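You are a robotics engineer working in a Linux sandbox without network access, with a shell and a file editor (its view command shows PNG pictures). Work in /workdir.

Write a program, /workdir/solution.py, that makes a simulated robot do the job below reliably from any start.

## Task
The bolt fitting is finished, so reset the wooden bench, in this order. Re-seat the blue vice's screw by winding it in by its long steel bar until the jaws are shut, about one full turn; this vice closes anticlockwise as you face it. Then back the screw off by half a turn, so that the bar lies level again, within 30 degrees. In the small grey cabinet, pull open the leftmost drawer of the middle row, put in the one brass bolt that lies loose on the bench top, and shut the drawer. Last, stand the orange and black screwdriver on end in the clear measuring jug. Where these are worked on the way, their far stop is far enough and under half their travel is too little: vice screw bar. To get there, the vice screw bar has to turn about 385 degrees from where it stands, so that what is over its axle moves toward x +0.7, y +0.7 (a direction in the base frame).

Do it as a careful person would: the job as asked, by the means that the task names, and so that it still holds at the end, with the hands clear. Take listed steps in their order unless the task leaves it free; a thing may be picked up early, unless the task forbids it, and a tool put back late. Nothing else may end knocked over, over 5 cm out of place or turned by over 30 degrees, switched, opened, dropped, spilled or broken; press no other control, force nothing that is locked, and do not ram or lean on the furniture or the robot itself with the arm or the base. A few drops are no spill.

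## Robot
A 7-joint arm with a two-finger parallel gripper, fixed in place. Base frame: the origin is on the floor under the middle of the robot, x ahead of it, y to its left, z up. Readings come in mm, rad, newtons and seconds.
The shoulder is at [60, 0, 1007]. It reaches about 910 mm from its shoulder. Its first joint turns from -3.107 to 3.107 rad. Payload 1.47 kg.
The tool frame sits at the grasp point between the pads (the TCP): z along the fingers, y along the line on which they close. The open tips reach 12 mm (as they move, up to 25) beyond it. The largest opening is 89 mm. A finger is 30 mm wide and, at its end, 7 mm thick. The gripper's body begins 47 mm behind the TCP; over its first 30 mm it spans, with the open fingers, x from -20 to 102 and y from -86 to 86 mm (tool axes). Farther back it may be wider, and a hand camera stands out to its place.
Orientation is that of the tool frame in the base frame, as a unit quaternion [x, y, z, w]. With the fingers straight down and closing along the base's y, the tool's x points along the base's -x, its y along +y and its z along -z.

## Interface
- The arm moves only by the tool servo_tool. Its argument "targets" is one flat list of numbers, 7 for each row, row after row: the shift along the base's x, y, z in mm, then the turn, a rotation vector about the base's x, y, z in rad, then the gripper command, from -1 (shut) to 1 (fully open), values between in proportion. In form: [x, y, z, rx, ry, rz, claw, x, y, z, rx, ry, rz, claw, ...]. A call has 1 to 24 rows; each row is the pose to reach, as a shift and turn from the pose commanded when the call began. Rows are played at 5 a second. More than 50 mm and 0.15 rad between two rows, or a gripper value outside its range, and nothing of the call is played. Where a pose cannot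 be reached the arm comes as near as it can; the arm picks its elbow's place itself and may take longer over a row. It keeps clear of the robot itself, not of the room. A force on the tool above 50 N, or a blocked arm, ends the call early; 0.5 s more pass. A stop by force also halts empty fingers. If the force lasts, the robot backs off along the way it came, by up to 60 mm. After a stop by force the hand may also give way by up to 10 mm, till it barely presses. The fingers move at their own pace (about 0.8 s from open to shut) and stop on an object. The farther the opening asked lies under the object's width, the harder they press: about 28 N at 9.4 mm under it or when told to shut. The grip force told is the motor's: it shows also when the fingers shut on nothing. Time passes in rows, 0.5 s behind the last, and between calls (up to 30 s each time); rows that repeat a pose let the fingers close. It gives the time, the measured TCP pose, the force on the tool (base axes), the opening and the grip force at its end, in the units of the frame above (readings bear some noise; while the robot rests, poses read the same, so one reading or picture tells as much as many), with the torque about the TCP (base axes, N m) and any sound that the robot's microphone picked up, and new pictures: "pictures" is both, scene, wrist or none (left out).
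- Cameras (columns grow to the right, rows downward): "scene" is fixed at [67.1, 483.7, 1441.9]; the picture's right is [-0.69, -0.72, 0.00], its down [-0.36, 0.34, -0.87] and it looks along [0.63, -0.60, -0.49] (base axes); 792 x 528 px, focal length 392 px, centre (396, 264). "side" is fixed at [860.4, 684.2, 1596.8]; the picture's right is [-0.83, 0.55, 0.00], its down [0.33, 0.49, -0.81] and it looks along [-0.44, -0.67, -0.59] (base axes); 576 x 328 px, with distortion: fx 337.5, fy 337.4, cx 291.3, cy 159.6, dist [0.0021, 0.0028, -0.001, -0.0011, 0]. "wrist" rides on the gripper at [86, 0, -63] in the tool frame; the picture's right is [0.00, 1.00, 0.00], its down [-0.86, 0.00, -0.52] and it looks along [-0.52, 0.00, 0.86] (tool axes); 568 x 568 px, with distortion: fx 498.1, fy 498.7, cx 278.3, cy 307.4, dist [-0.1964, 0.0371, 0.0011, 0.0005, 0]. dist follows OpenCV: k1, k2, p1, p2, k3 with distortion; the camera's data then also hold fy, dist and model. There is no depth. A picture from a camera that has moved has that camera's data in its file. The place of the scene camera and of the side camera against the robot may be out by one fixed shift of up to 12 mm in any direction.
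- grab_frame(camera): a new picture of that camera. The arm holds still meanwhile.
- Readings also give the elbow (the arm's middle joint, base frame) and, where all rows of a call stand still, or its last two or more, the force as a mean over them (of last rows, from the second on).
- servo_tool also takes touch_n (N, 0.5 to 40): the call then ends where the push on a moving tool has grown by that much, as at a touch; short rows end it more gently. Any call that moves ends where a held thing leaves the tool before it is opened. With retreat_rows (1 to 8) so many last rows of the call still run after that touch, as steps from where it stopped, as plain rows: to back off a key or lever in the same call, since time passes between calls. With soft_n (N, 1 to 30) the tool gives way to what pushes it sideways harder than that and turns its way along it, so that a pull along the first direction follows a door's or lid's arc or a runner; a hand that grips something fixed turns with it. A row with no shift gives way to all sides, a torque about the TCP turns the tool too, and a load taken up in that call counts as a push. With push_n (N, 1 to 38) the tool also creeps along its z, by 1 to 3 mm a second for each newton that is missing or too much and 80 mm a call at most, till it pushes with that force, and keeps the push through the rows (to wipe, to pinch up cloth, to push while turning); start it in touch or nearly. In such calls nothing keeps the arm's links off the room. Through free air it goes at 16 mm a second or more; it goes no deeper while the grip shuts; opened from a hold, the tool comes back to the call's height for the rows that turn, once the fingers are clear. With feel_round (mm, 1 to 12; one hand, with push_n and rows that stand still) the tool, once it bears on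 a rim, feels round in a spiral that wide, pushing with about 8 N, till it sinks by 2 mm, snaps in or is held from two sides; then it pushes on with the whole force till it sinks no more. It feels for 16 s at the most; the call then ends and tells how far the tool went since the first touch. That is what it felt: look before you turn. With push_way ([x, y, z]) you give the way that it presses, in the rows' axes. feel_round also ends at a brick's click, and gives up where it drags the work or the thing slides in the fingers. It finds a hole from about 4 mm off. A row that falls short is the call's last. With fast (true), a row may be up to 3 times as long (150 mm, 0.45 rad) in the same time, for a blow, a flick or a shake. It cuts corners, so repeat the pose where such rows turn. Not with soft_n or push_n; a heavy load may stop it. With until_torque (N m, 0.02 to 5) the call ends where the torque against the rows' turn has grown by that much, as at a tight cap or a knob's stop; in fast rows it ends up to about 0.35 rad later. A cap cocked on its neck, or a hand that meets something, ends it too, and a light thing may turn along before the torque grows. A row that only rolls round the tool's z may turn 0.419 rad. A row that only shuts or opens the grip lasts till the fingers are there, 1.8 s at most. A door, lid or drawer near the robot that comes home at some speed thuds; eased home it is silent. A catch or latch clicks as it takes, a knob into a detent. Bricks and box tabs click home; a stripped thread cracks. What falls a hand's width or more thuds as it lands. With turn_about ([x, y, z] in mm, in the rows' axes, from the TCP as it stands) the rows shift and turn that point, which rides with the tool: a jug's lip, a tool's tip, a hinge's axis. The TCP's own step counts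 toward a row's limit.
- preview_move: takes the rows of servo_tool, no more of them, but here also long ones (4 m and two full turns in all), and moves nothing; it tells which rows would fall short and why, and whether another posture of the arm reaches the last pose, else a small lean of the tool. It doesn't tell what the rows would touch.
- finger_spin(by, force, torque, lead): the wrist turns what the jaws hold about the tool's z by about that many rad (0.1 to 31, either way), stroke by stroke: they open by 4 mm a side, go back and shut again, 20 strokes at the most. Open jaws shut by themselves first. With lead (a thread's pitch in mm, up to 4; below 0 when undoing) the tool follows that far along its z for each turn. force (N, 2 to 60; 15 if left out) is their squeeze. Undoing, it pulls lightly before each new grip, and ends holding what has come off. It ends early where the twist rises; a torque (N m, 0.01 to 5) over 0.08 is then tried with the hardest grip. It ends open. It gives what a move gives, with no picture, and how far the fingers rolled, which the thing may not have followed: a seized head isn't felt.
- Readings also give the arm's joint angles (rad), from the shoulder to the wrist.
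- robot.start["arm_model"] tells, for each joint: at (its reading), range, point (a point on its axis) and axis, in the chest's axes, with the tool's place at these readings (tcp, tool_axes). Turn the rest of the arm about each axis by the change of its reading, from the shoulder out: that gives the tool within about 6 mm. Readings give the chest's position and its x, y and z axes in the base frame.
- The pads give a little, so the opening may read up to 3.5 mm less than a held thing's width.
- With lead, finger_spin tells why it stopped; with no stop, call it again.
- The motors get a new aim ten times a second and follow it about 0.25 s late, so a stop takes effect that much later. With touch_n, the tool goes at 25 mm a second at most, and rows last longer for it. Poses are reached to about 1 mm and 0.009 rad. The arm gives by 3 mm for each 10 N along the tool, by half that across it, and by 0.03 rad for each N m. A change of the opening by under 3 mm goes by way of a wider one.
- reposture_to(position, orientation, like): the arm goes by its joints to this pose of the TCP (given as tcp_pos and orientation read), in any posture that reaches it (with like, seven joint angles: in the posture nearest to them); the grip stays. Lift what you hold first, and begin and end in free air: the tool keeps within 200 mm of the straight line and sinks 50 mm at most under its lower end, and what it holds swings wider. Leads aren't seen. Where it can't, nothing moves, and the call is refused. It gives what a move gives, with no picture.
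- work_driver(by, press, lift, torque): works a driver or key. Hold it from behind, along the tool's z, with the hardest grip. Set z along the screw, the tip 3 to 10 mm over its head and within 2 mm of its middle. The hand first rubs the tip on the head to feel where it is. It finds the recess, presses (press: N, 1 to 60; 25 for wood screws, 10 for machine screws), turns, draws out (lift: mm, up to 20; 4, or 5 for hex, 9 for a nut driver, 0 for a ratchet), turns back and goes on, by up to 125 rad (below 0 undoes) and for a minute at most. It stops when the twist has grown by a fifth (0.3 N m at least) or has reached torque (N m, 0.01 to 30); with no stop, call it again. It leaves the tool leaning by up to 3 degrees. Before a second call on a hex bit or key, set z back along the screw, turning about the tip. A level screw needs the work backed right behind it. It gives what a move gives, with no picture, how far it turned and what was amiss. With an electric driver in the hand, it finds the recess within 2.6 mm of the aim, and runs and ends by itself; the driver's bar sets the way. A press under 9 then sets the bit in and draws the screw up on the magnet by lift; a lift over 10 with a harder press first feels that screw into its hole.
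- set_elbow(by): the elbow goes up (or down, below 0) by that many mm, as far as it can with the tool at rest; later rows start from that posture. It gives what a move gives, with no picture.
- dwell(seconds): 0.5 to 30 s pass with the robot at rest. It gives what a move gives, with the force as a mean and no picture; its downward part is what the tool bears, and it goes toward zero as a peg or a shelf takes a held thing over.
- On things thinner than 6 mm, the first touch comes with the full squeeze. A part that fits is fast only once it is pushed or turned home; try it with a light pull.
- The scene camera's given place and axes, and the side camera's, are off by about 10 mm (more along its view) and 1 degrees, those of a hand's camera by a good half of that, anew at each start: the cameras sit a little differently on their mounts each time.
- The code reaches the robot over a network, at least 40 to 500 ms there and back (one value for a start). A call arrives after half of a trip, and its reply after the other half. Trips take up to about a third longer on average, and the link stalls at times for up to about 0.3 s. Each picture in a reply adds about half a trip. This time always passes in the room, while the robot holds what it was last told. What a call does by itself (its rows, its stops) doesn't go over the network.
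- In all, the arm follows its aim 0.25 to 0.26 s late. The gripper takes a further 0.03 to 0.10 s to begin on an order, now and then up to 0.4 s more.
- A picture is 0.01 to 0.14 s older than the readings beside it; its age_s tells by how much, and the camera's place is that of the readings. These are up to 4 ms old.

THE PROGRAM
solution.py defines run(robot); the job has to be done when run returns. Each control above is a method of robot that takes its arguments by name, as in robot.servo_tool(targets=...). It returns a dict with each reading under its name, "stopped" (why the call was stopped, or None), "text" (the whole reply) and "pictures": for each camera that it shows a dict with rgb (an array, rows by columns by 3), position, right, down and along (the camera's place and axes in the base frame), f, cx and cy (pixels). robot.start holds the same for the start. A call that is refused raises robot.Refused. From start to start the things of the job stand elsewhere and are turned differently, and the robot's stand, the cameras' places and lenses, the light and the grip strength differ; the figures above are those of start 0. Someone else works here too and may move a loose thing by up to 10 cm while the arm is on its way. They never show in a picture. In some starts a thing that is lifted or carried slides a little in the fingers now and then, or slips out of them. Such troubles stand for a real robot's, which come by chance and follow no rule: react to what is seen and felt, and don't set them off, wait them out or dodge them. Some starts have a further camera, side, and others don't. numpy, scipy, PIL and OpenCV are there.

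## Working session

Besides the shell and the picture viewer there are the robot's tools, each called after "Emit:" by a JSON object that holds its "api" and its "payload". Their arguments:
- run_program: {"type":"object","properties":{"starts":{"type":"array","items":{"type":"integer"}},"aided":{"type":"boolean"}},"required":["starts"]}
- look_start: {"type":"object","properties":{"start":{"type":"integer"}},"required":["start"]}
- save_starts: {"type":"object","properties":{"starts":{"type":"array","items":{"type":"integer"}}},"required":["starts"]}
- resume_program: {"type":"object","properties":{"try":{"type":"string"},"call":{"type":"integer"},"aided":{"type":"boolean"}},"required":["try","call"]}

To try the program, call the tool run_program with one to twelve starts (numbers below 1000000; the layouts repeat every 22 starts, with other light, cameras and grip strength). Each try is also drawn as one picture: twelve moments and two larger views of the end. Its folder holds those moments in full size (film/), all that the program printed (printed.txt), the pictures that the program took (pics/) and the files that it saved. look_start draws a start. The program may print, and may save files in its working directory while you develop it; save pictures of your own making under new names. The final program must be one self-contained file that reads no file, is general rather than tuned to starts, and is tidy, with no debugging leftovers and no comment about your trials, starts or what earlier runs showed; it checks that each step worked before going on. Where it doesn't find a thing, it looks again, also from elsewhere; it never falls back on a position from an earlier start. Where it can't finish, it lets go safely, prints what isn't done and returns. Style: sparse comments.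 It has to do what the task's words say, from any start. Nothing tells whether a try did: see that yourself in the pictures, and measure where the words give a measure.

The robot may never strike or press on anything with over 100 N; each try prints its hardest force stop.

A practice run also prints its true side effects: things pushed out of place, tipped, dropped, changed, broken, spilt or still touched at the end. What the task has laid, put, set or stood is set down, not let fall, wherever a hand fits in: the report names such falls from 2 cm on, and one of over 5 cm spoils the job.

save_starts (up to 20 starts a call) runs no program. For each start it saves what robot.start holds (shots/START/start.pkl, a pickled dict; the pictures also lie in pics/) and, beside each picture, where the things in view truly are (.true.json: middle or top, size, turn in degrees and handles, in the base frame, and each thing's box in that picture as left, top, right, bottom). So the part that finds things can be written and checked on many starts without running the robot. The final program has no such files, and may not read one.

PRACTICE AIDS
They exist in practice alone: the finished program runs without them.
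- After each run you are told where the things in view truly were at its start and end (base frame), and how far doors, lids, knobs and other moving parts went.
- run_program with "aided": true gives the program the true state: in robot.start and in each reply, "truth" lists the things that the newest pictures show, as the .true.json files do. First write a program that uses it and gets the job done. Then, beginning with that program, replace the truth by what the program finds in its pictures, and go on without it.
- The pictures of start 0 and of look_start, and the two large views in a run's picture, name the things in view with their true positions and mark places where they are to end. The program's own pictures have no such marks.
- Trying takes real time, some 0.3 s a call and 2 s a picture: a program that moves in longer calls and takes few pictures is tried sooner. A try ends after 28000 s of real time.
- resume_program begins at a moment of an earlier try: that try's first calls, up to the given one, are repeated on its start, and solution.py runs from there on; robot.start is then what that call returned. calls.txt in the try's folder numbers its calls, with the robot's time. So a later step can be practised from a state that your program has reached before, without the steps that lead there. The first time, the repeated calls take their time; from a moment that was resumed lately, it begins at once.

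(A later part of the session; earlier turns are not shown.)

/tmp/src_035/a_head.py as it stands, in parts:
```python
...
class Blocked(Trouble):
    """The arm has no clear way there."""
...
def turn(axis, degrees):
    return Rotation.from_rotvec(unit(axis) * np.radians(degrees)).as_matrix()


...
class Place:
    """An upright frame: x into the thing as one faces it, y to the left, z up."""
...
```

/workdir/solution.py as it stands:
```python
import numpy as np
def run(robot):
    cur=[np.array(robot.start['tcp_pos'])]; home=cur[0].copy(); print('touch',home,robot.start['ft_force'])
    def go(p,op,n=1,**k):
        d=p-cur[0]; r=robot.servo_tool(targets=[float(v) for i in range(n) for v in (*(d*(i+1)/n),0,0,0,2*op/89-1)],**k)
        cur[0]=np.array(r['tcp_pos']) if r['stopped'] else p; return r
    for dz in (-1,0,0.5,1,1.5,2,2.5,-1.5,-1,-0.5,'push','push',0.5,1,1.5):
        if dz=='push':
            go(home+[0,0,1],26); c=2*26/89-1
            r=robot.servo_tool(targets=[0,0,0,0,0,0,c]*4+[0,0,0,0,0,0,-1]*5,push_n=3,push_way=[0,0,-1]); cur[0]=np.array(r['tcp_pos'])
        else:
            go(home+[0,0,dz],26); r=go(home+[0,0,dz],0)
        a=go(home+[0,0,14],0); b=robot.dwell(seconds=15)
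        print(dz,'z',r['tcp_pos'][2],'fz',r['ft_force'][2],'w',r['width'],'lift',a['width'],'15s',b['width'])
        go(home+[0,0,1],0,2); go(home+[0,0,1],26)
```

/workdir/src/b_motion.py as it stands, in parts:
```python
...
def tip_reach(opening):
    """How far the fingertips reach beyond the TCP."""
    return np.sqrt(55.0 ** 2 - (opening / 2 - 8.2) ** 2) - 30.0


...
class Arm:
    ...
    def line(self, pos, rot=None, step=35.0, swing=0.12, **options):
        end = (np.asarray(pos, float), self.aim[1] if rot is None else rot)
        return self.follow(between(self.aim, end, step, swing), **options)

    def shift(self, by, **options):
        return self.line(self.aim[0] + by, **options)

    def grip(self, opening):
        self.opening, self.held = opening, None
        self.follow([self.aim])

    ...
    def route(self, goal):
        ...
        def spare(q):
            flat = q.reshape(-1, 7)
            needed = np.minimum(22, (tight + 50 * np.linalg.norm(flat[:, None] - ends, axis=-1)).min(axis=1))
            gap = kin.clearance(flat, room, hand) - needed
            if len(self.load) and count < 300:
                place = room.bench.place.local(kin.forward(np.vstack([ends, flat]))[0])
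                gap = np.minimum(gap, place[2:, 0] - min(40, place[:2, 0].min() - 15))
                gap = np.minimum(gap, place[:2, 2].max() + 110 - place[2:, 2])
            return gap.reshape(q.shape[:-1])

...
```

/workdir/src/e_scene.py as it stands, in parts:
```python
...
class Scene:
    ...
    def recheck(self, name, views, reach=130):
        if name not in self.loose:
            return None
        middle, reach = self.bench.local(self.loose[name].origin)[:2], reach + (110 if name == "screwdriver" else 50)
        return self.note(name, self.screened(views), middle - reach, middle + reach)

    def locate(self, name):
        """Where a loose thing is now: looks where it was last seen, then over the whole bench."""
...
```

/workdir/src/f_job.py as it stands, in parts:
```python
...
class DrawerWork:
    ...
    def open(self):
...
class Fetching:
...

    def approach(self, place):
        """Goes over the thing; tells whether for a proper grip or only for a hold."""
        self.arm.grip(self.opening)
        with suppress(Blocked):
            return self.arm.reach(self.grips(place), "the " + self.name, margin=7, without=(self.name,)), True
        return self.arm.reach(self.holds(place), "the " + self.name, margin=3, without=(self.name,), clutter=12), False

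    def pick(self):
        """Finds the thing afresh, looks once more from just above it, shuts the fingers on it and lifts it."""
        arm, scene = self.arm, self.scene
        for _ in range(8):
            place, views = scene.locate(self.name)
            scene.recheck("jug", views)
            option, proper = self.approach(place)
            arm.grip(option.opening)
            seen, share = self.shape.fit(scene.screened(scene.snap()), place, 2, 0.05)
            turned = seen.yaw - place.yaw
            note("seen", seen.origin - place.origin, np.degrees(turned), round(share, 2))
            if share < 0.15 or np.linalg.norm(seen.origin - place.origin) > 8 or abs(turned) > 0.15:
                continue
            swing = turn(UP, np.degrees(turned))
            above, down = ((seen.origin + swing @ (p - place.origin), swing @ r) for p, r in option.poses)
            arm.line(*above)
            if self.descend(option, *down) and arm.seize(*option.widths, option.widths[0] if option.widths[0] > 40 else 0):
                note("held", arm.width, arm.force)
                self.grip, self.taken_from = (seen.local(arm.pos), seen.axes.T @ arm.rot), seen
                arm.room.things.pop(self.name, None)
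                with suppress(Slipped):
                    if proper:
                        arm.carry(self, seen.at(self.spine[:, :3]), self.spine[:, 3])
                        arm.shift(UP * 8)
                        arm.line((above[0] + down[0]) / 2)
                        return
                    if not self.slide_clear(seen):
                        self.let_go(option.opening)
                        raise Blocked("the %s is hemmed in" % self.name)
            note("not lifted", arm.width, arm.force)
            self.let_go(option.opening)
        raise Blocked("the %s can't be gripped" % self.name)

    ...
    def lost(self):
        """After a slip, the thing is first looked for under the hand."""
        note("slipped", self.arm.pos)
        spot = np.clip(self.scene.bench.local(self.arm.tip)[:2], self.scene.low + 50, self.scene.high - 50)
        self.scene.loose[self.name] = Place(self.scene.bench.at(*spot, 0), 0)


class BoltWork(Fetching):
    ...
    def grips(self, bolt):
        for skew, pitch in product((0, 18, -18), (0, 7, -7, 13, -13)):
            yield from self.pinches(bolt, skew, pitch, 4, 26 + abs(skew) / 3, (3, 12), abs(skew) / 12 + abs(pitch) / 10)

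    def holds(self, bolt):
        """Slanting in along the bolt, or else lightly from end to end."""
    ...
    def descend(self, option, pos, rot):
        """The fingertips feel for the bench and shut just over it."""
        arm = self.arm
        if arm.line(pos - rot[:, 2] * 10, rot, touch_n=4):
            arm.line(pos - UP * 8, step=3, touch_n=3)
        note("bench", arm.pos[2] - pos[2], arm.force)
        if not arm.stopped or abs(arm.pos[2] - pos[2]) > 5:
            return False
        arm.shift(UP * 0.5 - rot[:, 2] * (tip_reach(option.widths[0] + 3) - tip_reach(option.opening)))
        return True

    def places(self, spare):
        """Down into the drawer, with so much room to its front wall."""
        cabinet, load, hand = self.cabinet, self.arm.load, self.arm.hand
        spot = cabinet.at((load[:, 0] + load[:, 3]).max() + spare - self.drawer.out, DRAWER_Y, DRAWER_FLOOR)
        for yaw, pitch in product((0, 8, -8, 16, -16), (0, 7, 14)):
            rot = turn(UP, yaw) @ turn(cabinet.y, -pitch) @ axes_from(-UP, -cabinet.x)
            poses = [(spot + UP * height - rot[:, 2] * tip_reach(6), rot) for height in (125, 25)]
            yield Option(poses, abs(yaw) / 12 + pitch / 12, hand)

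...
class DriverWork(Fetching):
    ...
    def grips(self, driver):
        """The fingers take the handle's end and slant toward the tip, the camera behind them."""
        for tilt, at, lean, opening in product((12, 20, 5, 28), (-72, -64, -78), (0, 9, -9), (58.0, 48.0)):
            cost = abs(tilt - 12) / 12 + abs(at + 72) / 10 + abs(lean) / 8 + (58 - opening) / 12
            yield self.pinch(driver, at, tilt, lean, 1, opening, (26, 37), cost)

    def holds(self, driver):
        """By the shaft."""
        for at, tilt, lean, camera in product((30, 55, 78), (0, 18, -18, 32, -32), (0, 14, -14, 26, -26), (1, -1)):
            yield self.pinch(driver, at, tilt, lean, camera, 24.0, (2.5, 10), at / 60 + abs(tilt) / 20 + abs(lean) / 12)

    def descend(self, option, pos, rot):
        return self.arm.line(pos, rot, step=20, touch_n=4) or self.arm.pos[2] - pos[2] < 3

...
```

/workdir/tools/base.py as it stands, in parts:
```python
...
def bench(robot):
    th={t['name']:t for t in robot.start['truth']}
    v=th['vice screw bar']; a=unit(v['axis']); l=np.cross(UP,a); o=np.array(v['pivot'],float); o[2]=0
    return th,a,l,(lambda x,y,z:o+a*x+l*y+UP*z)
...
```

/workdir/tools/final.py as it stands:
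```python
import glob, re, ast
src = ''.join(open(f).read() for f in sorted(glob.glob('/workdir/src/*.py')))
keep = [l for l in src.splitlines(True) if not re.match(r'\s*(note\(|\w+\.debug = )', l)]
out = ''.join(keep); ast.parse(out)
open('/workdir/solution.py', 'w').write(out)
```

```bash
cd /workdir && python3 - <<'EOF'
import re
p='src/f_job.py'; s=open(p).read()
def rep(a,b):
    global s
    assert s.count(a)==1, (s.count(a), a)
    s=s.replace(a,b)
rep('''    def approach(self, place):
        """Goes over the thing; tells whether for a proper grip or only for a hold."""
        self.arm.grip(self.opening)
        with suppress(Blocked):
            return self.arm.reach(self.grips(place), "the " + self.name, margin=7, without=(self.name,)), True
        return self.arm.reach(self.holds(place), "the " + self.name, margin=3, without=(self.name,), clutter=12), False
''','''    def approach(self, place, misses):
        """Goes over the thing; tells whether for a proper grip or only for a hold. After misses, others get a turn."""
        def reach(options, **room_options):
            options = list(options)
            for option in options:
                option.cost += 3 * max(misses - 1, 0) * self.arm.random.random()
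            return self.arm.reach(options, "the " + self.name, without=(self.name,), **room_options)

        self.arm.grip(self.opening)
        if misses < 4:
            with suppress(Blocked):
                return reach(self.grips(place), margin=7), True
        return reach(self.holds(place), margin=3, clutter=12), False
''')
rep('''        arm, scene = self.arm, self.scene
        for _ in range(8):
            place, views = scene.locate(self.name)
            scene.recheck("jug", views)
            option, proper = self.approach(place)
''','''        arm, scene, misses = self.arm, self.scene, 0
        for _ in range(10):
            place, views = scene.locate(self.name)
            for other in {"jug", "screwdriver"} - {self.name}:
                scene.recheck(other, views)
            option, proper = self.approach(place, misses)
''')
rep('''            arm.line(*above)
            if self.descend(option, *down)''','''            arm.line(*above)
            misses += 1
            if self.descend(option, *down)''')
rep('''                        raise Blocked("the %s is hemmed in" % self.name)
''','''                        raise Blocked("the %s is hemmed in" % self.name)
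                    misses = 0
''')
rep('''arm.shift(UP * 0.5 - rot[:, 2] * (tip_reach(option.widths[0] + 3) - tip_reach(option.opening)))''',
    '''arm.shift(-UP - rot[:, 2] * (tip_reach(option.widths[0] + 3) - tip_reach(option.opening)))''')
rep('''"""The fingertips feel for the bench and shut just over it."""''','''"""The fingertips feel for the bench, so as to shut while they just graze it."""''')
rep('''for height in (125, 25)]''','''for height in (112, 25)]''')
rep('''        self.scene.loose[self.name] = Place(self.scene.bench.at(*spot, 0), 0)
''','''        self.scene.loose[self.name] = Place(self.scene.bench.at(*spot, 0), 0)
        self.arm.grip(self.opening)
''')
open(p,'w').write(s)
p='src/b_motion.py'; s=open(p).read()
rep('''place[:2, 2].max() + 110 - place[2:, 2])''','''place[:2, 2].max() + 30 + 0.3 * count - place[2:, 2])''')
open(p,'w').write(s)
EOF
cat /tmp/t33.py; cat tools/env.py
```

```text
exec(open('/workdir/tools/env.py').read())
for i in map(int,sys.argv[1:]):
    arm,sc,B=fake(i); D=DrawerWork(arm,sc); D.note_out(121); W=BoltWork(arm,sc,D,None); cab=sc.cabinet; P=sc.loose['bolt']
    f=arm.choose(list(W.grips(P)),7,without=('bolt',))
    if not f: print(i,'hold'); continue
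    o=f[0]; arm.pos,arm.rot=o.poses[1]; arm.width=6; arm.carry(W,P.at(W.spine[:,:3]),W.spine[:,3])
    mid=(o.poses[0][0]+o.poses[1][0])/2; arm.q=arm.kin.solve(mid[None],arm.rot[None],o.q[None],10)[0][0]
    g=arm.choose(list(W.places(13)),3,without=('drawer',))[0]; R=arm.route(g.q)
    qs=np.vstack([joint_line(a,b) for a,b in zip(R,R[1:])]); p=arm.kin.forward(qs)[0]; L=cab.local(p)
    hops=sum(int(np.abs((b-a)/arm.STRIDE).max())+1 for a,b in zip(R,R[1:]))
    print(i,'hops',hops,'dq',(g.q-arm.q).round(1),'jug %d'%np.linalg.norm((p-sc.loose['jug'].origin)[:,:2],axis=1).min(),'x %d..%d y %d..%d z<%d'%(L[:,0].min(),L[:,0].max(),L[:,1].min(),L[:,1].max(),L[:,2].max()))
import sys; sys.path.insert(0,'/workdir/tools')
import glob, pickle, json, time
exec(''.join(open(f).read() for f in sorted(glob.glob('/workdir/src/*.py'))))
np.set_printoptions(precision=2,suppress=True,linewidth=170)
from mont import mont
def start_of(i): return pickle.load(open(f'/workdir/shots/{i}/start.pkl','rb'))
def truth(i):
    th={}
    for f in sorted(glob.glob(f'/workdir/shots/{i}/pics/*.true.json')):
        for t in json.load(open(f))['things']:
            if t['name']=='brass bolt' and t['centre'][2]>900: continue
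            th[t['name']]=t
    return th
def bench_of(th):
    v=th['vice screw bar']; return Place([*v['pivot'][:2],840],bearing(v['axis']))
def jug_of(th):
    j=th['measuring jug']; return np.array([*j['centre'][:2],840.])-heading(np.radians(j['yaw']))*16
STARTS=[23,26,6,10,14,39,20,19,33,9]
def load(s):
    f=sorted(glob.glob(f'/workdir/runs/01[12]_start{s}/data.pkl'))[-1]
    th,log,sp=pickle.load(open(f,'rb')); m=Mount(); V={}
    for tag,pic,p,R,w,tr in log: V.setdefault(tag,[]).append(View(pic,m,p,R,fingers(w)))
    return th,V,m
def bgr(v): return np.ascontiguousarray(v.rgb[...,::-1])
def loadc(s):
    th,V,m=load(s); m.shift,m.twist,z=pickle.load(open(f'/workdir/view/cal{s}.pkl','rb')); B=bench_of(th)
    P=B.at(np.stack(np.broadcast_arrays(np.arange(80,420,10.)[:,None],np.arange(-600,-100,10.)[None],0.),-1))
    m.wood=np.log(np.nanmedian(np.array([v.sample(np.float32(v.rgb),P) for v in V['ring2']]).reshape(-1,3),axis=0)+6)
    return th,V,m,B
def rec(run):
    R=pickle.load(open(glob.glob(f'/workdir/runs/*{run}/rec.pkl')[-1],'rb')); m=Mount(); m.__dict__.update(R['mount']); V=[]
    for p,pos,rot,parts in R['log']:
        p['rgb']=cv2.imdecode(p['rgb'],1); V.append(View(p,m,pos,rot,parts)); V[-1].pos=pos; V[-1].rot=rot
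    return R,V,m
def note(*a): pass
class FakeRobot:
    class Refused(Exception): pass
    def __init__(s,i): s.start=start_of(i)
def fake(i):
    th=truth(i); B=bench_of(th); arm=Arm(FakeRobot(i),Room()); sc=Scene(arm); sc.vice=B; sc.cabinet=Place(B.at(432,-520,0),B.yaw); sc.furnish()
    ax=axes_from(UP+B.x*.37,B.x); sh=B.at(401,-81,369)+np.vstack([CIRCLE*np.interp(h,(-40,25,65),(67,33,27))+UP*h for h in np.linspace(-40,80,9)])@ax.T
    arm.room.things['lamp']=Cloud(np.vstack([sh+B.x*d for d in range(0,300,15)]),6)
    yaw=np.radians(th['measuring jug']['yaw']); J=Place(jug_of(th)+heading(yaw)*1.5,yaw); sc.loose['jug']=J; arm.room.things.update(jug=Cone(J.origin, JUG_FOOT + 1, JUG_RIM + 1, JUG_HEIGHT),spout=Cloud(J.at(JUG_SPOUT),13),handle=Cloud(J.at(JUG_HANDLE),13))
    if 'cross screwdriver' in th:
        sd=th['cross screwdriver']; c=np.array(sd['centre'],float); sc.remember('screwdriver',Place([*c[:2],840],bearing(c-sd['handles'][0])))
    sc.remember('bolt',Place(B.at(197,-219,0),B.yaw)); arm.q=np.array([bearing(B.at(200,-200,0)),0,0,1.8,0,1,0.])
    return arm,sc,B
def scene_of(run,start,n=13):
    R,V,m=rec(run); arm=Arm(FakeRobot(start),Room()); sc=Scene(arm); sc.mount=m; sc.vice,sc.cabinet=Place(*R['vice']),Place(*R['cabinet']); sc.furnish()
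    shade=find_lamp(V[:n],sc.bench,(140,sc.low[1],250),(*sc.high,500))
    if shade is not None: arm.room.things['lamp']=Cloud(np.vstack([shade+sc.bench.x*d for d in range(0,300,15)]),6)
    sc.overview=sc.screened(V[:n])
    for name in sc.FINDERS: sc.note(name,sc.overview,sc.low,sc.high)
    arm.q=np.array([bearing(sc.bench.at(140,-200,0)),0,0,1.8,0,1,0.])
    return arm,sc,V
def why(arm,o,without=()):
    out=[]
    for pos,rot in o.poses:
        c=pos+o.hand[:,:3]@rot.T
        g={n:(t.distance(c)-o.hand[:,3]) for n,t in arm.room.things.items() if n not in without}
        n=min(g,key=lambda n:g[n].min()); out+=[n,round(g[n].min()),o.hand[g[n].argmin(),:4].round()]
    return out
exec(open('/workdir/tools/resume.py').read())
def scene2(run,layout):
    arm=Arm(FakeRobot(layout),Room()); sc=Scene(arm); V=_rebuild(sc,run)
    arm.q=np.array([bearing(sc.bench.at(140,-200,0)),0,0,1.8,0,1,0.])
    return arm,sc,V
```

```bash
cd /workdir && python3 - <<'EOF'
p='src/f_job.py'; s=open(p).read()
a='''            for other in {"jug", "screwdriver"} - {self.name}:
'''
b='''            for other in sorted({"jug", "screwdriver"} - {self.name}):
'''
assert s.count(a)==1; open(p,'w').write(s.replace(a,b))
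EOF
python3 /tmp/t33.py 0 1 2 3 4 5 6 7 8 9 10 11 12 13 14 15 16 17 18 19 20 21 2>&1 | cut -c1-150; python3 tools/final.py; python3 -m py_compile solution.py && wc solution.py
```

```text
0 hops 2 dq [-0.5 -0.   0.1 -0.4 -0.1  0.4 -0.3] jug 99 x -278..-85 y 145..348 z<258
1 hops 4 dq [ 0.3  0.6 -1.  -1.1  0.6  0.6  2.6] jug 152 x -235..-85 y 145..351 z<299
2 hops 2 dq [-0.5 -0.   0.1 -0.5 -0.1  0.4 -0.3] jug 99 x -279..-85 y 145..348 z<258
3 hops 2 dq [-0.9  0.2  0.9 -0.6 -0.5  0.5 -0.1] jug 105 x -234..-85 y 145..302 z<268
4 hops 2 dq [-0.4  0.1  0.1 -0.6 -0.1  0.4 -0.3] jug 101 x -279..-85 y 145..344 z<286
5 hops 2 dq [-0.5 -0.   0.1 -0.4 -0.1  0.4 -0.3] jug 99 x -279..-85 y 145..348 z<258
6 hold
7 hops 3 dq [-0.9  0.2  0.9 -0.6 -0.5  0.5 -0.1] jug 84 x -280..-85 y 145..377 z<252
8 hops 5 dq [-1.2  0.1  0.9 -0.5 -0.3  0.4 -0.2] jug 70 x -253..-85 y 145..401 z<245
9 hops 2 dq [-0.9  0.2  0.9 -0.6 -0.5  0.5 -0.1] jug 105 x -235..-85 y 145..302 z<268
10 hops 2 dq [-0.5 -0.   0.1 -0.4 -0.1  0.4 -0.3] jug 99 x -279..-85 y 145..348 z<258
11 hops 2 dq [-0.4  0.1  0.1 -0.6 -0.1  0.4 -0.3] jug 101 x -279..-85 y 145..344 z<285
12 hops 2 dq [-0.5 -0.   0.1 -0.5 -0.1  0.4 -0.3] jug 99 x -279..-85 y 145..348 z<258
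13 hops 2 dq [-0.5 -0.   0.1 -0.5 -0.1  0.4 -0.3] jug 99 x -278..-85 y 145..348 z<258
14 hops 2 dq [-0.4 -0.1  0.  -0.4 -0.1  0.4 -0.4] jug 101 x -277..-85 y 145..339 z<247
15 hops 2 dq [-0.4  0.1  0.1 -0.6 -0.1  0.4 -0.3] jug 101 x -279..-85 y 145..344 z<285
16 hops 2 dq [-0.4 -0.1  0.  -0.4 -0.1  0.4 -0.4] jug 101 x -277..-85 y 145..339 z<247
17 hops 3 dq [-1.1  0.1  0.9 -0.5 -0.3  0.4 -0.2] jug 93 x -281..-85 y 145..356 z<245
18 hops 2 dq [-0.9  0.2  0.9 -0.6 -0.5  0.5 -0.1] jug 105 x -235..-85 y 145..302 z<268
19 hops 2 dq [-0.4 -0.1  0.  -0.4 -0.1  0.4 -0.4] jug 101 x -277..-85 y 145..339 z<247
20 hops 2 dq [-0.4 -0.2  0.  -0.3 -0.1  0.3 -0.3] jug 114 x -295..-85 y 145..324 z<264
21 hops 2 dq [-0.4  0.1  0.2 -0.6 -0.1  0.4 -0.3] jug 95 x -277..-85 y 145..355 z<274
 1736 10104 85200 solution.py
```

Emit:
{"api": "run_program", "payload": {"starts": [440,442,443,445,447,451]}}

```text
start 440: the program ran to its end; ended at 303 s after 181 calls; force stops 0; side effects: none; picture: runs/041_start440/film.png
truly, at the start (base frame, mm): vice screw bar middle [602.0, 303.0, 886.0], turned to 385.0 degrees (shut 0.0, open 200.0); middle left small parts cabinet drawer middle [706.0, -330.0, 977.0], slid to 0.0 (shut 0.0, open 125.0); brass bolt middle [597.0, -3.0, 844.0], turned -45.0 degrees; middle left small parts cabinet drawer inside top [707.0, -331.0, 949.0], turned -135.0 degrees; cross screwdriver middle [395.0, -165.0, 855.0], turned -61.0 degrees; measuring jug middle [725.0, -74.0, 912.0], turned -45.0 degrees
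truly, at the end (base frame, mm): vice screw bar middle [604.0, 301.0, 886.0], turned to 181.6 degrees (shut 0.0, open 200.0); middle left small parts cabinet drawer middle [706.0, -330.0, 977.0], slid to -0.0 (shut 0.0, open 125.0); brass bolt middle [688.0, -310.0, 953.0], turned -42.0 degrees; middle left small parts cabinet drawer inside top [707.0, -331.0, 949.0], turned -135.0 degrees; cross screwdriver middle [681.0, -33.0, 944.0], turned -33.0 degrees; measuring jug middle [725.0, -74.0, 912.0], turned -45.0 degrees; top second small parts cabinet drawer middle [638.0, -399.0, 1074.0], slid to 0.0 (shut 0.0, open 125.0); top left small parts cabinet drawer middle [706.0, -330.0, 1074.0], slid to 0.0 (shut 0.0, open 125.0); top third small parts cabinet drawer middle [569.0, -468.0, 1074.0], slid to 0.0 (shut 0.0, open 125.0); middle second small parts cabinet drawer middle [638.0, -399.0, 977.0], slid to 0.0 (shut 0.0, open 125.0); brass bolt middle [692.0, -339.0, 953.0], turned -47.0 degrees; middle third small parts cabinet drawer middle [569.0, -468.0, 977.0], slid to 0.0 (shut 0.0, open 125.0); top right small parts cabinet drawer middle [501.0, -536.0, 1074.0], slid to 0.0 (shut 0.0, open 125.0); blank brass plaque middle [388.0, -359.0, 841.0], turned -37.0 degrees; bottom second small parts cabinet drawer middle [638.0, -399.0, 880.0], slid to 0.0 (shut 0.0, open 125.0); bottom left small parts cabinet drawer middle [706.0, -330.0, 880.0], slid to 0.0 (shut 0.0, open 125.0)
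truly, parts that move: vice screw bar turns from 0 (shut) to 200 (open) degrees: 385 at the start, -0 to 385 on the way, 181.6 at the end; middle left small parts cabinet drawer slides from 0 (shut) to 125 (open) mm: 0 at the start, 0 to 123.6 on the way, -0 at the end; top second small parts cabinet drawer slides from 0 (shut) to 125 (open) mm: 0 at the start, 0 to 0 on the way, 0 at the end; top third small parts cabinet drawer slides from 0 (shut) to 125 (open) mm: 0 at the start, 0 to 0 on the way, 0 at the end; top left small parts cabinet drawer slides from 0 (shut) to 125 (open) mm: 0 at the start, 0 to 0 on the way, 0 at the end; top right small parts cabinet drawer slides from 0 (shut) to 125 (open) mm: 0 at the start, 0 to 0 on the way, 0 at the end; middle second small parts cabinet drawer slides from 0 (shut) to 125 (open) mm: 0 at the start, 0 to 0 on the way, 0 at the end; middle third small parts cabinet drawer slides from 0 (shut) to 125 (open) mm: 0 at the start, 0 to 0 on the way, 0 at the end
Done: the bench is reset.

start 442: the program ran to its end; ended at 440 s after 236 calls; force stops 0; side effects: none; picture: runs/041_start442/film.png
truly, at the start (base frame, mm): vice screw bar middle [602.0, 303.0, 886.0], turned to 385.0 degrees (shut 0.0, open 200.0); middle left small parts cabinet drawer middle [706.0, -330.0, 977.0], slid to 0.0 (shut 0.0, open 125.0); brass bolt middle [597.0, -3.0, 844.0], turned -45.0 degrees; middle left small parts cabinet drawer inside top [707.0, -331.0, 949.0], turned -135.0 degrees; cross screwdriver middle [535.0, -177.0, 855.0], turned 42.0 degrees; measuring jug middle [725.0, -74.0, 912.0], turned -45.0 degrees
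truly, at the end (base frame, mm): vice screw bar middle [604.0, 301.0, 886.0], turned to 182.9 degrees (shut 0.0, open 200.0); middle left small parts cabinet drawer middle [706.0, -330.0, 977.0], slid to -0.0 (shut 0.0, open 125.0); brass bolt middle [680.0, -308.0, 953.0], turned -47.0 degrees; cross screwdriver middle [685.0, -39.0, 945.0], turned -48.0 degrees; measuring jug middle [725.0, -74.0, 912.0], turned -45.0 degrees; top second small parts cabinet drawer middle [638.0, -399.0, 1074.0], slid to 0.0 (shut 0.0, open 125.0); top left small parts cabinet drawer middle [706.0, -330.0, 1074.0], slid to 0.0 (shut 0.0, open 125.0); top third small parts cabinet drawer middle [569.0, -468.0, 1074.0], slid to 0.0 (shut 0.0, open 125.0); middle second small parts cabinet drawer middle [638.0, -399.0, 977.0], slid to 0.0 (shut 0.0, open 125.0); middle third small parts cabinet drawer middle [569.0, -468.0, 977.0], slid to 0.0 (shut 0.0, open 125.0); top right small parts cabinet drawer middle [501.0, -536.0, 1074.0], slid to 0.0 (shut 0.0, open 125.0); blank brass plaque middle [388.0, -359.0, 841.0], turned -37.0 degrees; bottom second small parts cabinet drawer middle [638.0, -399.0, 880.0], slid to 0.0 (shut 0.0, open 125.0); bottom left small parts cabinet drawer middle [706.0, -330.0, 880.0], slid to 0.0 (shut 0.0, open 125.0); middle right small parts cabinet drawer middle [501.0, -536.0, 977.0], slid to 0.0 (shut 0.0, open 125.0); bottom third small parts cabinet drawer middle [569.0, -468.0, 880.0], slid to 0.0 (shut 0.0, open 125.0)
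truly, parts that move: vice screw bar turns from 0 (shut) to 200 (open) degrees: 385 at the start, -0 to 385 on the way, 182.9 at the end; middle left small parts cabinet drawer slides from 0 (shut) to 125 (open) mm: 0 at the start, 0 to 121.2 on the way, -0 at the end; top third small parts cabinet drawer slides from 0 (shut) to 125 (open) mm: 0 at the start, 0 to 0 on the way, 0 at the end; top right small parts cabinet drawer slides from 0 (shut) to 125 (open) mm: 0 at the start, 0 to 0 on the way, 0 at the end; top second small parts cabinet drawer slides from 0 (shut) to 125 (open) mm: 0 at the start, 0 to 0 on the way, 0 at the end; middle right small parts cabinet drawer slides from 0 (shut) to 125 (open) mm: 0 at the start, 0 to 0 on the way, 0 at the end; middle third small parts cabinet drawer slides from 0 (shut) to 125 (open) mm: 0 at the start, 0 to 0 on the way, 0 at the end; top left small parts cabinet drawer slides from 0 (shut) to 125 (open) mm: 0 at the start, 0 to 0 on the way, 0 at the end
Done: the bench is reset.

start 443: the program ran to its end; ended at 299 s after 178 calls; force stops 0; side effects: none; picture: runs/041_start443/film.png
truly, at the start (base frame, mm): vice screw bar middle [637.0, 268.0, 886.0], turned to 385.0 degrees (shut 0.0, open 200.0); middle left small parts cabinet drawer middle [742.0, -366.0, 977.0], slid to 0.0 (shut 0.0, open 125.0); brass bolt middle [632.0, -38.0, 844.0], turned -45.0 degrees; middle left small parts cabinet drawer inside top [743.0, -367.0, 949.0], turned -135.0 degrees; cross screwdriver middle [501.0, -196.0, 855.0], turned -32.0 degrees; measuring jug middle [760.0, -109.0, 912.0], turned -45.0 degrees
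truly, at the end (base frame, mm): vice screw bar middle [640.0, 266.0, 886.0], turned to 183.3 degrees (shut 0.0, open 200.0); middle left small parts cabinet drawer middle [742.0, -366.0, 977.0], slid to -0.0 (shut 0.0, open 125.0); brass bolt middle [722.0, -343.0, 953.0], turned -41.0 degrees; middle left small parts cabinet drawer inside top [743.0, -367.0, 949.0], turned -135.0 degrees; cross screwdriver middle [716.0, -70.0, 943.0], turned -41.0 degrees; measuring jug middle [760.0, -109.0, 912.0], turned -45.0 degrees; top left small parts cabinet drawer middle [742.0, -366.0, 1074.0], slid to 0.0 (shut 0.0, open 125.0); top second small parts cabinet drawer middle [673.0, -434.0, 1074.0], slid to 0.0 (shut 0.0, open 125.0); blank brass plaque middle [423.0, -394.0, 841.0], turned -37.0 degrees; middle second small parts cabinet drawer middle [673.0, -434.0, 977.0], slid to 0.0 (shut 0.0, open 125.0); top third small parts cabinet drawer middle [605.0, -503.0, 1074.0], slid to 0.0 (shut 0.0, open 125.0); brass bolt middle [747.0, -355.0, 953.0], turned -47.0 degrees; middle third small parts cabinet drawer middle [605.0, -503.0, 977.0], slid to 0.0 (shut 0.0, open 125.0); orange oilstone middle [253.0, -366.0, 859.0], turned -41.0 degrees; bottom left small parts cabinet drawer middle [742.0, -366.0, 880.0], slid to 0.0 (shut 0.0, open 125.0); bottom second small parts cabinet drawer middle [673.0, -434.0, 880.0], slid to 0.0 (shut 0.0, open 125.0)
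truly, parts that move: vice screw bar turns from 0 (shut) to 200 (open) degrees: 385 at the start, -0 to 385 on the way, 183.3 at the end; middle left small parts cabinet drawer slides from 0 (shut) to 125 (open) mm: 0 at the start, 0 to 119.6 on the way, -0 at the end; top third small parts cabinet drawer slides from 0 (shut) to 125 (open) mm: 0 at the start, 0 to 0 on the way, 0 at the end; top right small parts cabinet drawer slides from 0 (shut) to 125 (open) mm: 0 at the start, 0 to 0 on the way, 0 at the end; top second small parts cabinet drawer slides from 0 (shut) to 125 (open) mm: 0 at the start, 0 to 0 on the way, 0 at the end; calico polishing mop turns from 0 (shut) to 360 (open) degrees: 0 at the start, 0 to 0 on the way, 0 at the end; top left small parts cabinet drawer slides from 0 (shut) to 125 (open) mm: 0 at the start, 0 to 0 on the way, 0 at the end; middle second small parts cabinet drawer slides from 0 (shut) to 125 (open) mm: 0 at the start, 0 to 0 on the way, 0 at the end
Done: the bench is reset.

start 445: the program ran to its end; ended at 325 s after 180 calls; force stops 0; side effects: none; picture: runs/041_start445/film.png
truly, at the start (base frame, mm): vice screw bar middle [602.0, 303.0, 886.0], turned to 385.0 degrees (shut 0.0, open 200.0); middle left small parts cabinet drawer middle [706.0, -330.0, 977.0], slid to 0.0 (shut 0.0, open 125.0); brass bolt middle [597.0, -3.0, 844.0], turned -45.0 degrees; middle left small parts cabinet drawer inside top [707.0, -331.0, 949.0], turned -135.0 degrees; cross screwdriver middle [483.0, -40.0, 855.0], turned 96.0 degrees; measuring jug middle [725.0, -74.0, 912.0], turned -45.0 degrees
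truly, at the end (base frame, mm): vice screw bar middle [604.0, 301.0, 886.0], turned to 182.7 degrees (shut 0.0, open 200.0); middle left small parts cabinet drawer middle [706.0, -330.0, 977.0], slid to -0.0 (shut 0.0, open 125.0); brass bolt middle [678.0, -307.0, 953.0], turned -45.0 degrees; middle left small parts cabinet drawer inside top [707.0, -331.0, 949.0], turned -135.0 degrees; cross screwdriver middle [682.0, -33.0, 944.0], turned -42.0 degrees; measuring jug middle [725.0, -74.0, 912.0], turned -45.0 degrees; top second small parts cabinet drawer middle [638.0, -399.0, 1074.0], slid to 0.0 (shut 0.0, open 125.0); top left small parts cabinet drawer middle [706.0, -330.0, 1074.0], slid to 0.0 (shut 0.0, open 125.0); top third small parts cabinet drawer middle [569.0, -468.0, 1074.0], slid to 0.0 (shut 0.0, open 125.0); middle second small parts cabinet drawer middle [638.0, -399.0, 977.0], slid to 0.0 (shut 0.0, open 125.0); middle third small parts cabinet drawer middle [569.0, -468.0, 977.0], slid to 0.0 (shut 0.0, open 125.0); brass bolt middle [711.0, -319.0, 953.0], turned -47.0 degrees; brass bolt middle [555.0, -476.0, 953.0], turned -47.0 degrees; top right small parts cabinet drawer middle [501.0, -536.0, 1074.0], slid to 0.0 (shut 0.0, open 125.0); blank brass plaque middle [388.0, -359.0, 841.0], turned -37.0 degrees; bottom second small parts cabinet drawer middle [638.0, -399.0, 880.0], slid to 0.0 (shut 0.0, open 125.0)
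truly, parts that move: vice screw bar turns from 0 (shut) to 200 (open) degrees: 385 at the start, -0 to 385 on the way, 182.7 at the end; middle left small parts cabinet drawer slides from 0 (shut) to 125 (open) mm: 0 at the start, 0 to 120.5 on the way, -0 at the end; top second small parts cabinet drawer slides from 0 (shut) to 125 (open) mm: 0 at the start, 0 to 0 on the way, 0 at the end; top third small parts cabinet drawer slides from 0 (shut) to 125 (open) mm: 0 at the start, 0 to 0 on the way, 0 at the end; top left small parts cabinet drawer slides from 0 (shut) to 125 (open) mm: 0 at the start, 0 to 0 on the way, 0 at the end; top right small parts cabinet drawer slides from 0 (shut) to 125 (open) mm: 0 at the start, 0 to 0 on the way, 0 at the end; calico polishing mop turns from 0 (shut) to 360 (open) degrees: 0 at the start, 0 to 0 on the way, 0 at the end; polisher switch turns from 0 (shut) to 90 (open) degrees: 0 at the start, 0 to 0 on the way, 0 at the end
Done: the bench is reset.

start 447: the program ran to its end; ended at 325 s after 186 calls; force stops 0; side effects: none; picture: runs/041_start447/film.png
truly, at the start (base frame, mm): vice screw bar middle [602.0, 233.0, 886.0], turned to 385.0 degrees (shut 0.0, open 200.0); middle left small parts cabinet drawer middle [706.0, -401.0, 977.0], slid to 0.0 (shut 0.0, open 125.0); brass bolt middle [597.0, -73.0, 844.0], turned -45.0 degrees; cross screwdriver middle [525.0, -191.0, 855.0], turned 158.0 degrees; measuring jug middle [725.0, -144.0, 912.0], turned -45.0 degrees
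truly, at the end (base frame, mm): vice screw bar middle [604.0, 230.0, 886.0], turned to 183.5 degrees (shut 0.0, open 200.0); middle left small parts cabinet drawer middle [706.0, -401.0, 977.0], slid to -0.0 (shut 0.0, open 125.0); brass bolt middle [684.0, -382.0, 953.0], turned -48.0 degrees; cross screwdriver middle [681.0, -105.0, 944.0], turned -42.0 degrees; measuring jug middle [725.0, -144.0, 912.0], turned -45.0 degrees; top second small parts cabinet drawer middle [638.0, -470.0, 1074.0], slid to 0.0 (shut 0.0, open 125.0); top left small parts cabinet drawer middle [706.0, -401.0, 1074.0], slid to 0.0 (shut 0.0, open 125.0); top third small parts cabinet drawer middle [569.0, -538.0, 1074.0], slid to 0.0 (shut 0.0, open 125.0); middle second small parts cabinet drawer middle [638.0, -470.0, 977.0], slid to 0.0 (shut 0.0, open 125.0); middle third small parts cabinet drawer middle [569.0, -538.0, 977.0], slid to 0.0 (shut 0.0, open 125.0); blank brass plaque middle [388.0, -430.0, 841.0], turned -37.0 degrees; top right small parts cabinet drawer middle [501.0, -607.0, 1074.0], slid to 0.0 (shut 0.0, open 125.0); bottom second small parts cabinet drawer middle [638.0, -470.0, 880.0], slid to 0.0 (shut 0.0, open 125.0); bottom left small parts cabinet drawer middle [706.0, -401.0, 880.0], slid to 0.0 (shut 0.0, open 125.0); middle right small parts cabinet drawer middle [501.0, -607.0, 977.0], slid to 0.0 (shut 0.0, open 125.0); blank brass plaque middle [639.0, -471.0, 853.0], turned -45.0 degrees
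truly, parts that move: vice screw bar turns from 0 (shut) to 200 (open) degrees: 385 at the start, -0 to 385 on the way, 183.5 at the end; middle left small parts cabinet drawer slides from 0 (shut) to 125 (open) mm: 0 at the start, 0 to 121 on the way, -0 at the end; top second small parts cabinet drawer slides from 0 (shut) to 125 (open) mm: 0 at the start, 0 to 0 on the way, 0 at the end; top left small parts cabinet drawer slides from 0 (shut) to 125 (open) mm: 0 at the start, 0 to 0 on the way, 0 at the end; top third small parts cabinet drawer slides from 0 (shut) to 125 (open) mm: 0 at the start, 0 to 0 on the way, 0 at the end; top right small parts cabinet drawer slides from 0 (shut) to 125 (open) mm: 0 at the start, 0 to 0 on the way, 0 at the end; middle third small parts cabinet drawer slides from 0 (shut) to 125 (open) mm: 0 at the start, 0 to 0 on the way, 0 at the end; middle second small parts cabinet drawer slides from 0 (shut) to 125 (open) mm: 0 at the start, 0 to 0 on the way, 0 at the end
Done: the bench is reset.

start 451: the program ran to its end; ended at 357 s after 175 calls; force stops 0; side effects: none; picture: runs/041_start451/film.png
truly, at the start (base frame, mm): vice screw bar middle [673.0, 303.0, 886.0], turned to 385.0 degrees (shut 0.0, open 200.0); middle left small parts cabinet drawer middle [777.0, -330.0, 977.0], slid to 0.0 (shut 0.0, open 125.0); brass bolt middle [668.0, -3.0, 844.0], turned -45.0 degrees; cross screwdriver middle [615.0, -199.0, 855.0], turned -102.0 degrees; measuring jug middle [795.0, -74.0, 912.0], turned -45.0 degrees
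truly, at the end (base frame, mm): vice screw bar middle [675.0, 301.0, 886.0], turned to 184.3 degrees (shut 0.0, open 200.0); middle left small parts cabinet drawer middle [777.0, -330.0, 977.0], slid to -0.0 (shut 0.0, open 125.0); brass bolt middle [753.0, -310.0, 953.0], turned -48.0 degrees; cross screwdriver middle [752.0, -34.0, 944.0], turned -44.0 degrees; measuring jug middle [795.0, -74.0, 912.0], turned -45.0 degrees; top second small parts cabinet drawer middle [708.0, -399.0, 1074.0], slid to 0.0 (shut 0.0, open 125.0); top left small parts cabinet drawer middle [777.0, -330.0, 1074.0], slid to 0.0 (shut 0.0, open 125.0); middle second small parts cabinet drawer middle [708.0, -399.0, 977.0], slid to 0.0 (shut 0.0, open 125.0); blank brass plaque middle [458.0, -359.0, 841.0], turned -37.0 degrees; top third small parts cabinet drawer middle [640.0, -468.0, 1074.0], slid to 0.0 (shut 0.0, open 125.0); brass bolt middle [782.0, -319.0, 953.0], turned -47.0 degrees; middle third small parts cabinet drawer middle [640.0, -468.0, 977.0], slid to 0.0 (shut 0.0, open 125.0); orange oilstone middle [289.0, -331.0, 859.0], turned -41.0 degrees; bottom second small parts cabinet drawer middle [708.0, -399.0, 880.0], slid to 0.0 (shut 0.0, open 125.0); bottom left small parts cabinet drawer middle [777.0, -330.0, 880.0], slid to 0.0 (shut 0.0, open 125.0); top right small parts cabinet drawer middle [571.0, -536.0, 1074.0], slid to 0.0 (shut 0.0, open 125.0)
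truly, parts that move: vice screw bar turns from 0 (shut) to 200 (open) degrees: 385 at the start, -0 to 385 on the way, 184.3 at the end; middle left small parts cabinet drawer slides from 0 (shut) to 125 (open) mm: 0 at the start, 0 to 121.3 on the way, -0 at the end; top third small parts cabinet drawer slides from 0 (shut) to 125 (open) mm: 0 at the start, 0 to 0 on the way, 0 at the end; top right small parts cabinet drawer slides from 0 (shut) to 125 (open) mm: 0 at the start, 0 to 0 on the way, 0 at the end; top second small parts cabinet drawer slides from 0 (shut) to 125 (open) mm: 0 at the start, 0 to 0 on the way, 0 at the end; calico polishing mop turns from 0 (shut) to 360 (open) degrees: 0 at the start, 0 to 0 on the way, 0 at the end; top left small parts cabinet drawer slides from 0 (shut) to 125 (open) mm: 0 at the start, 0 to 0 on the way, 0 at the end; middle second small parts cabinet drawer slides from 0 (shut) to 125 (open) mm: 0 at the start, 0 to 0 on the way, 0 at the end
Done: the bench is reset.
```

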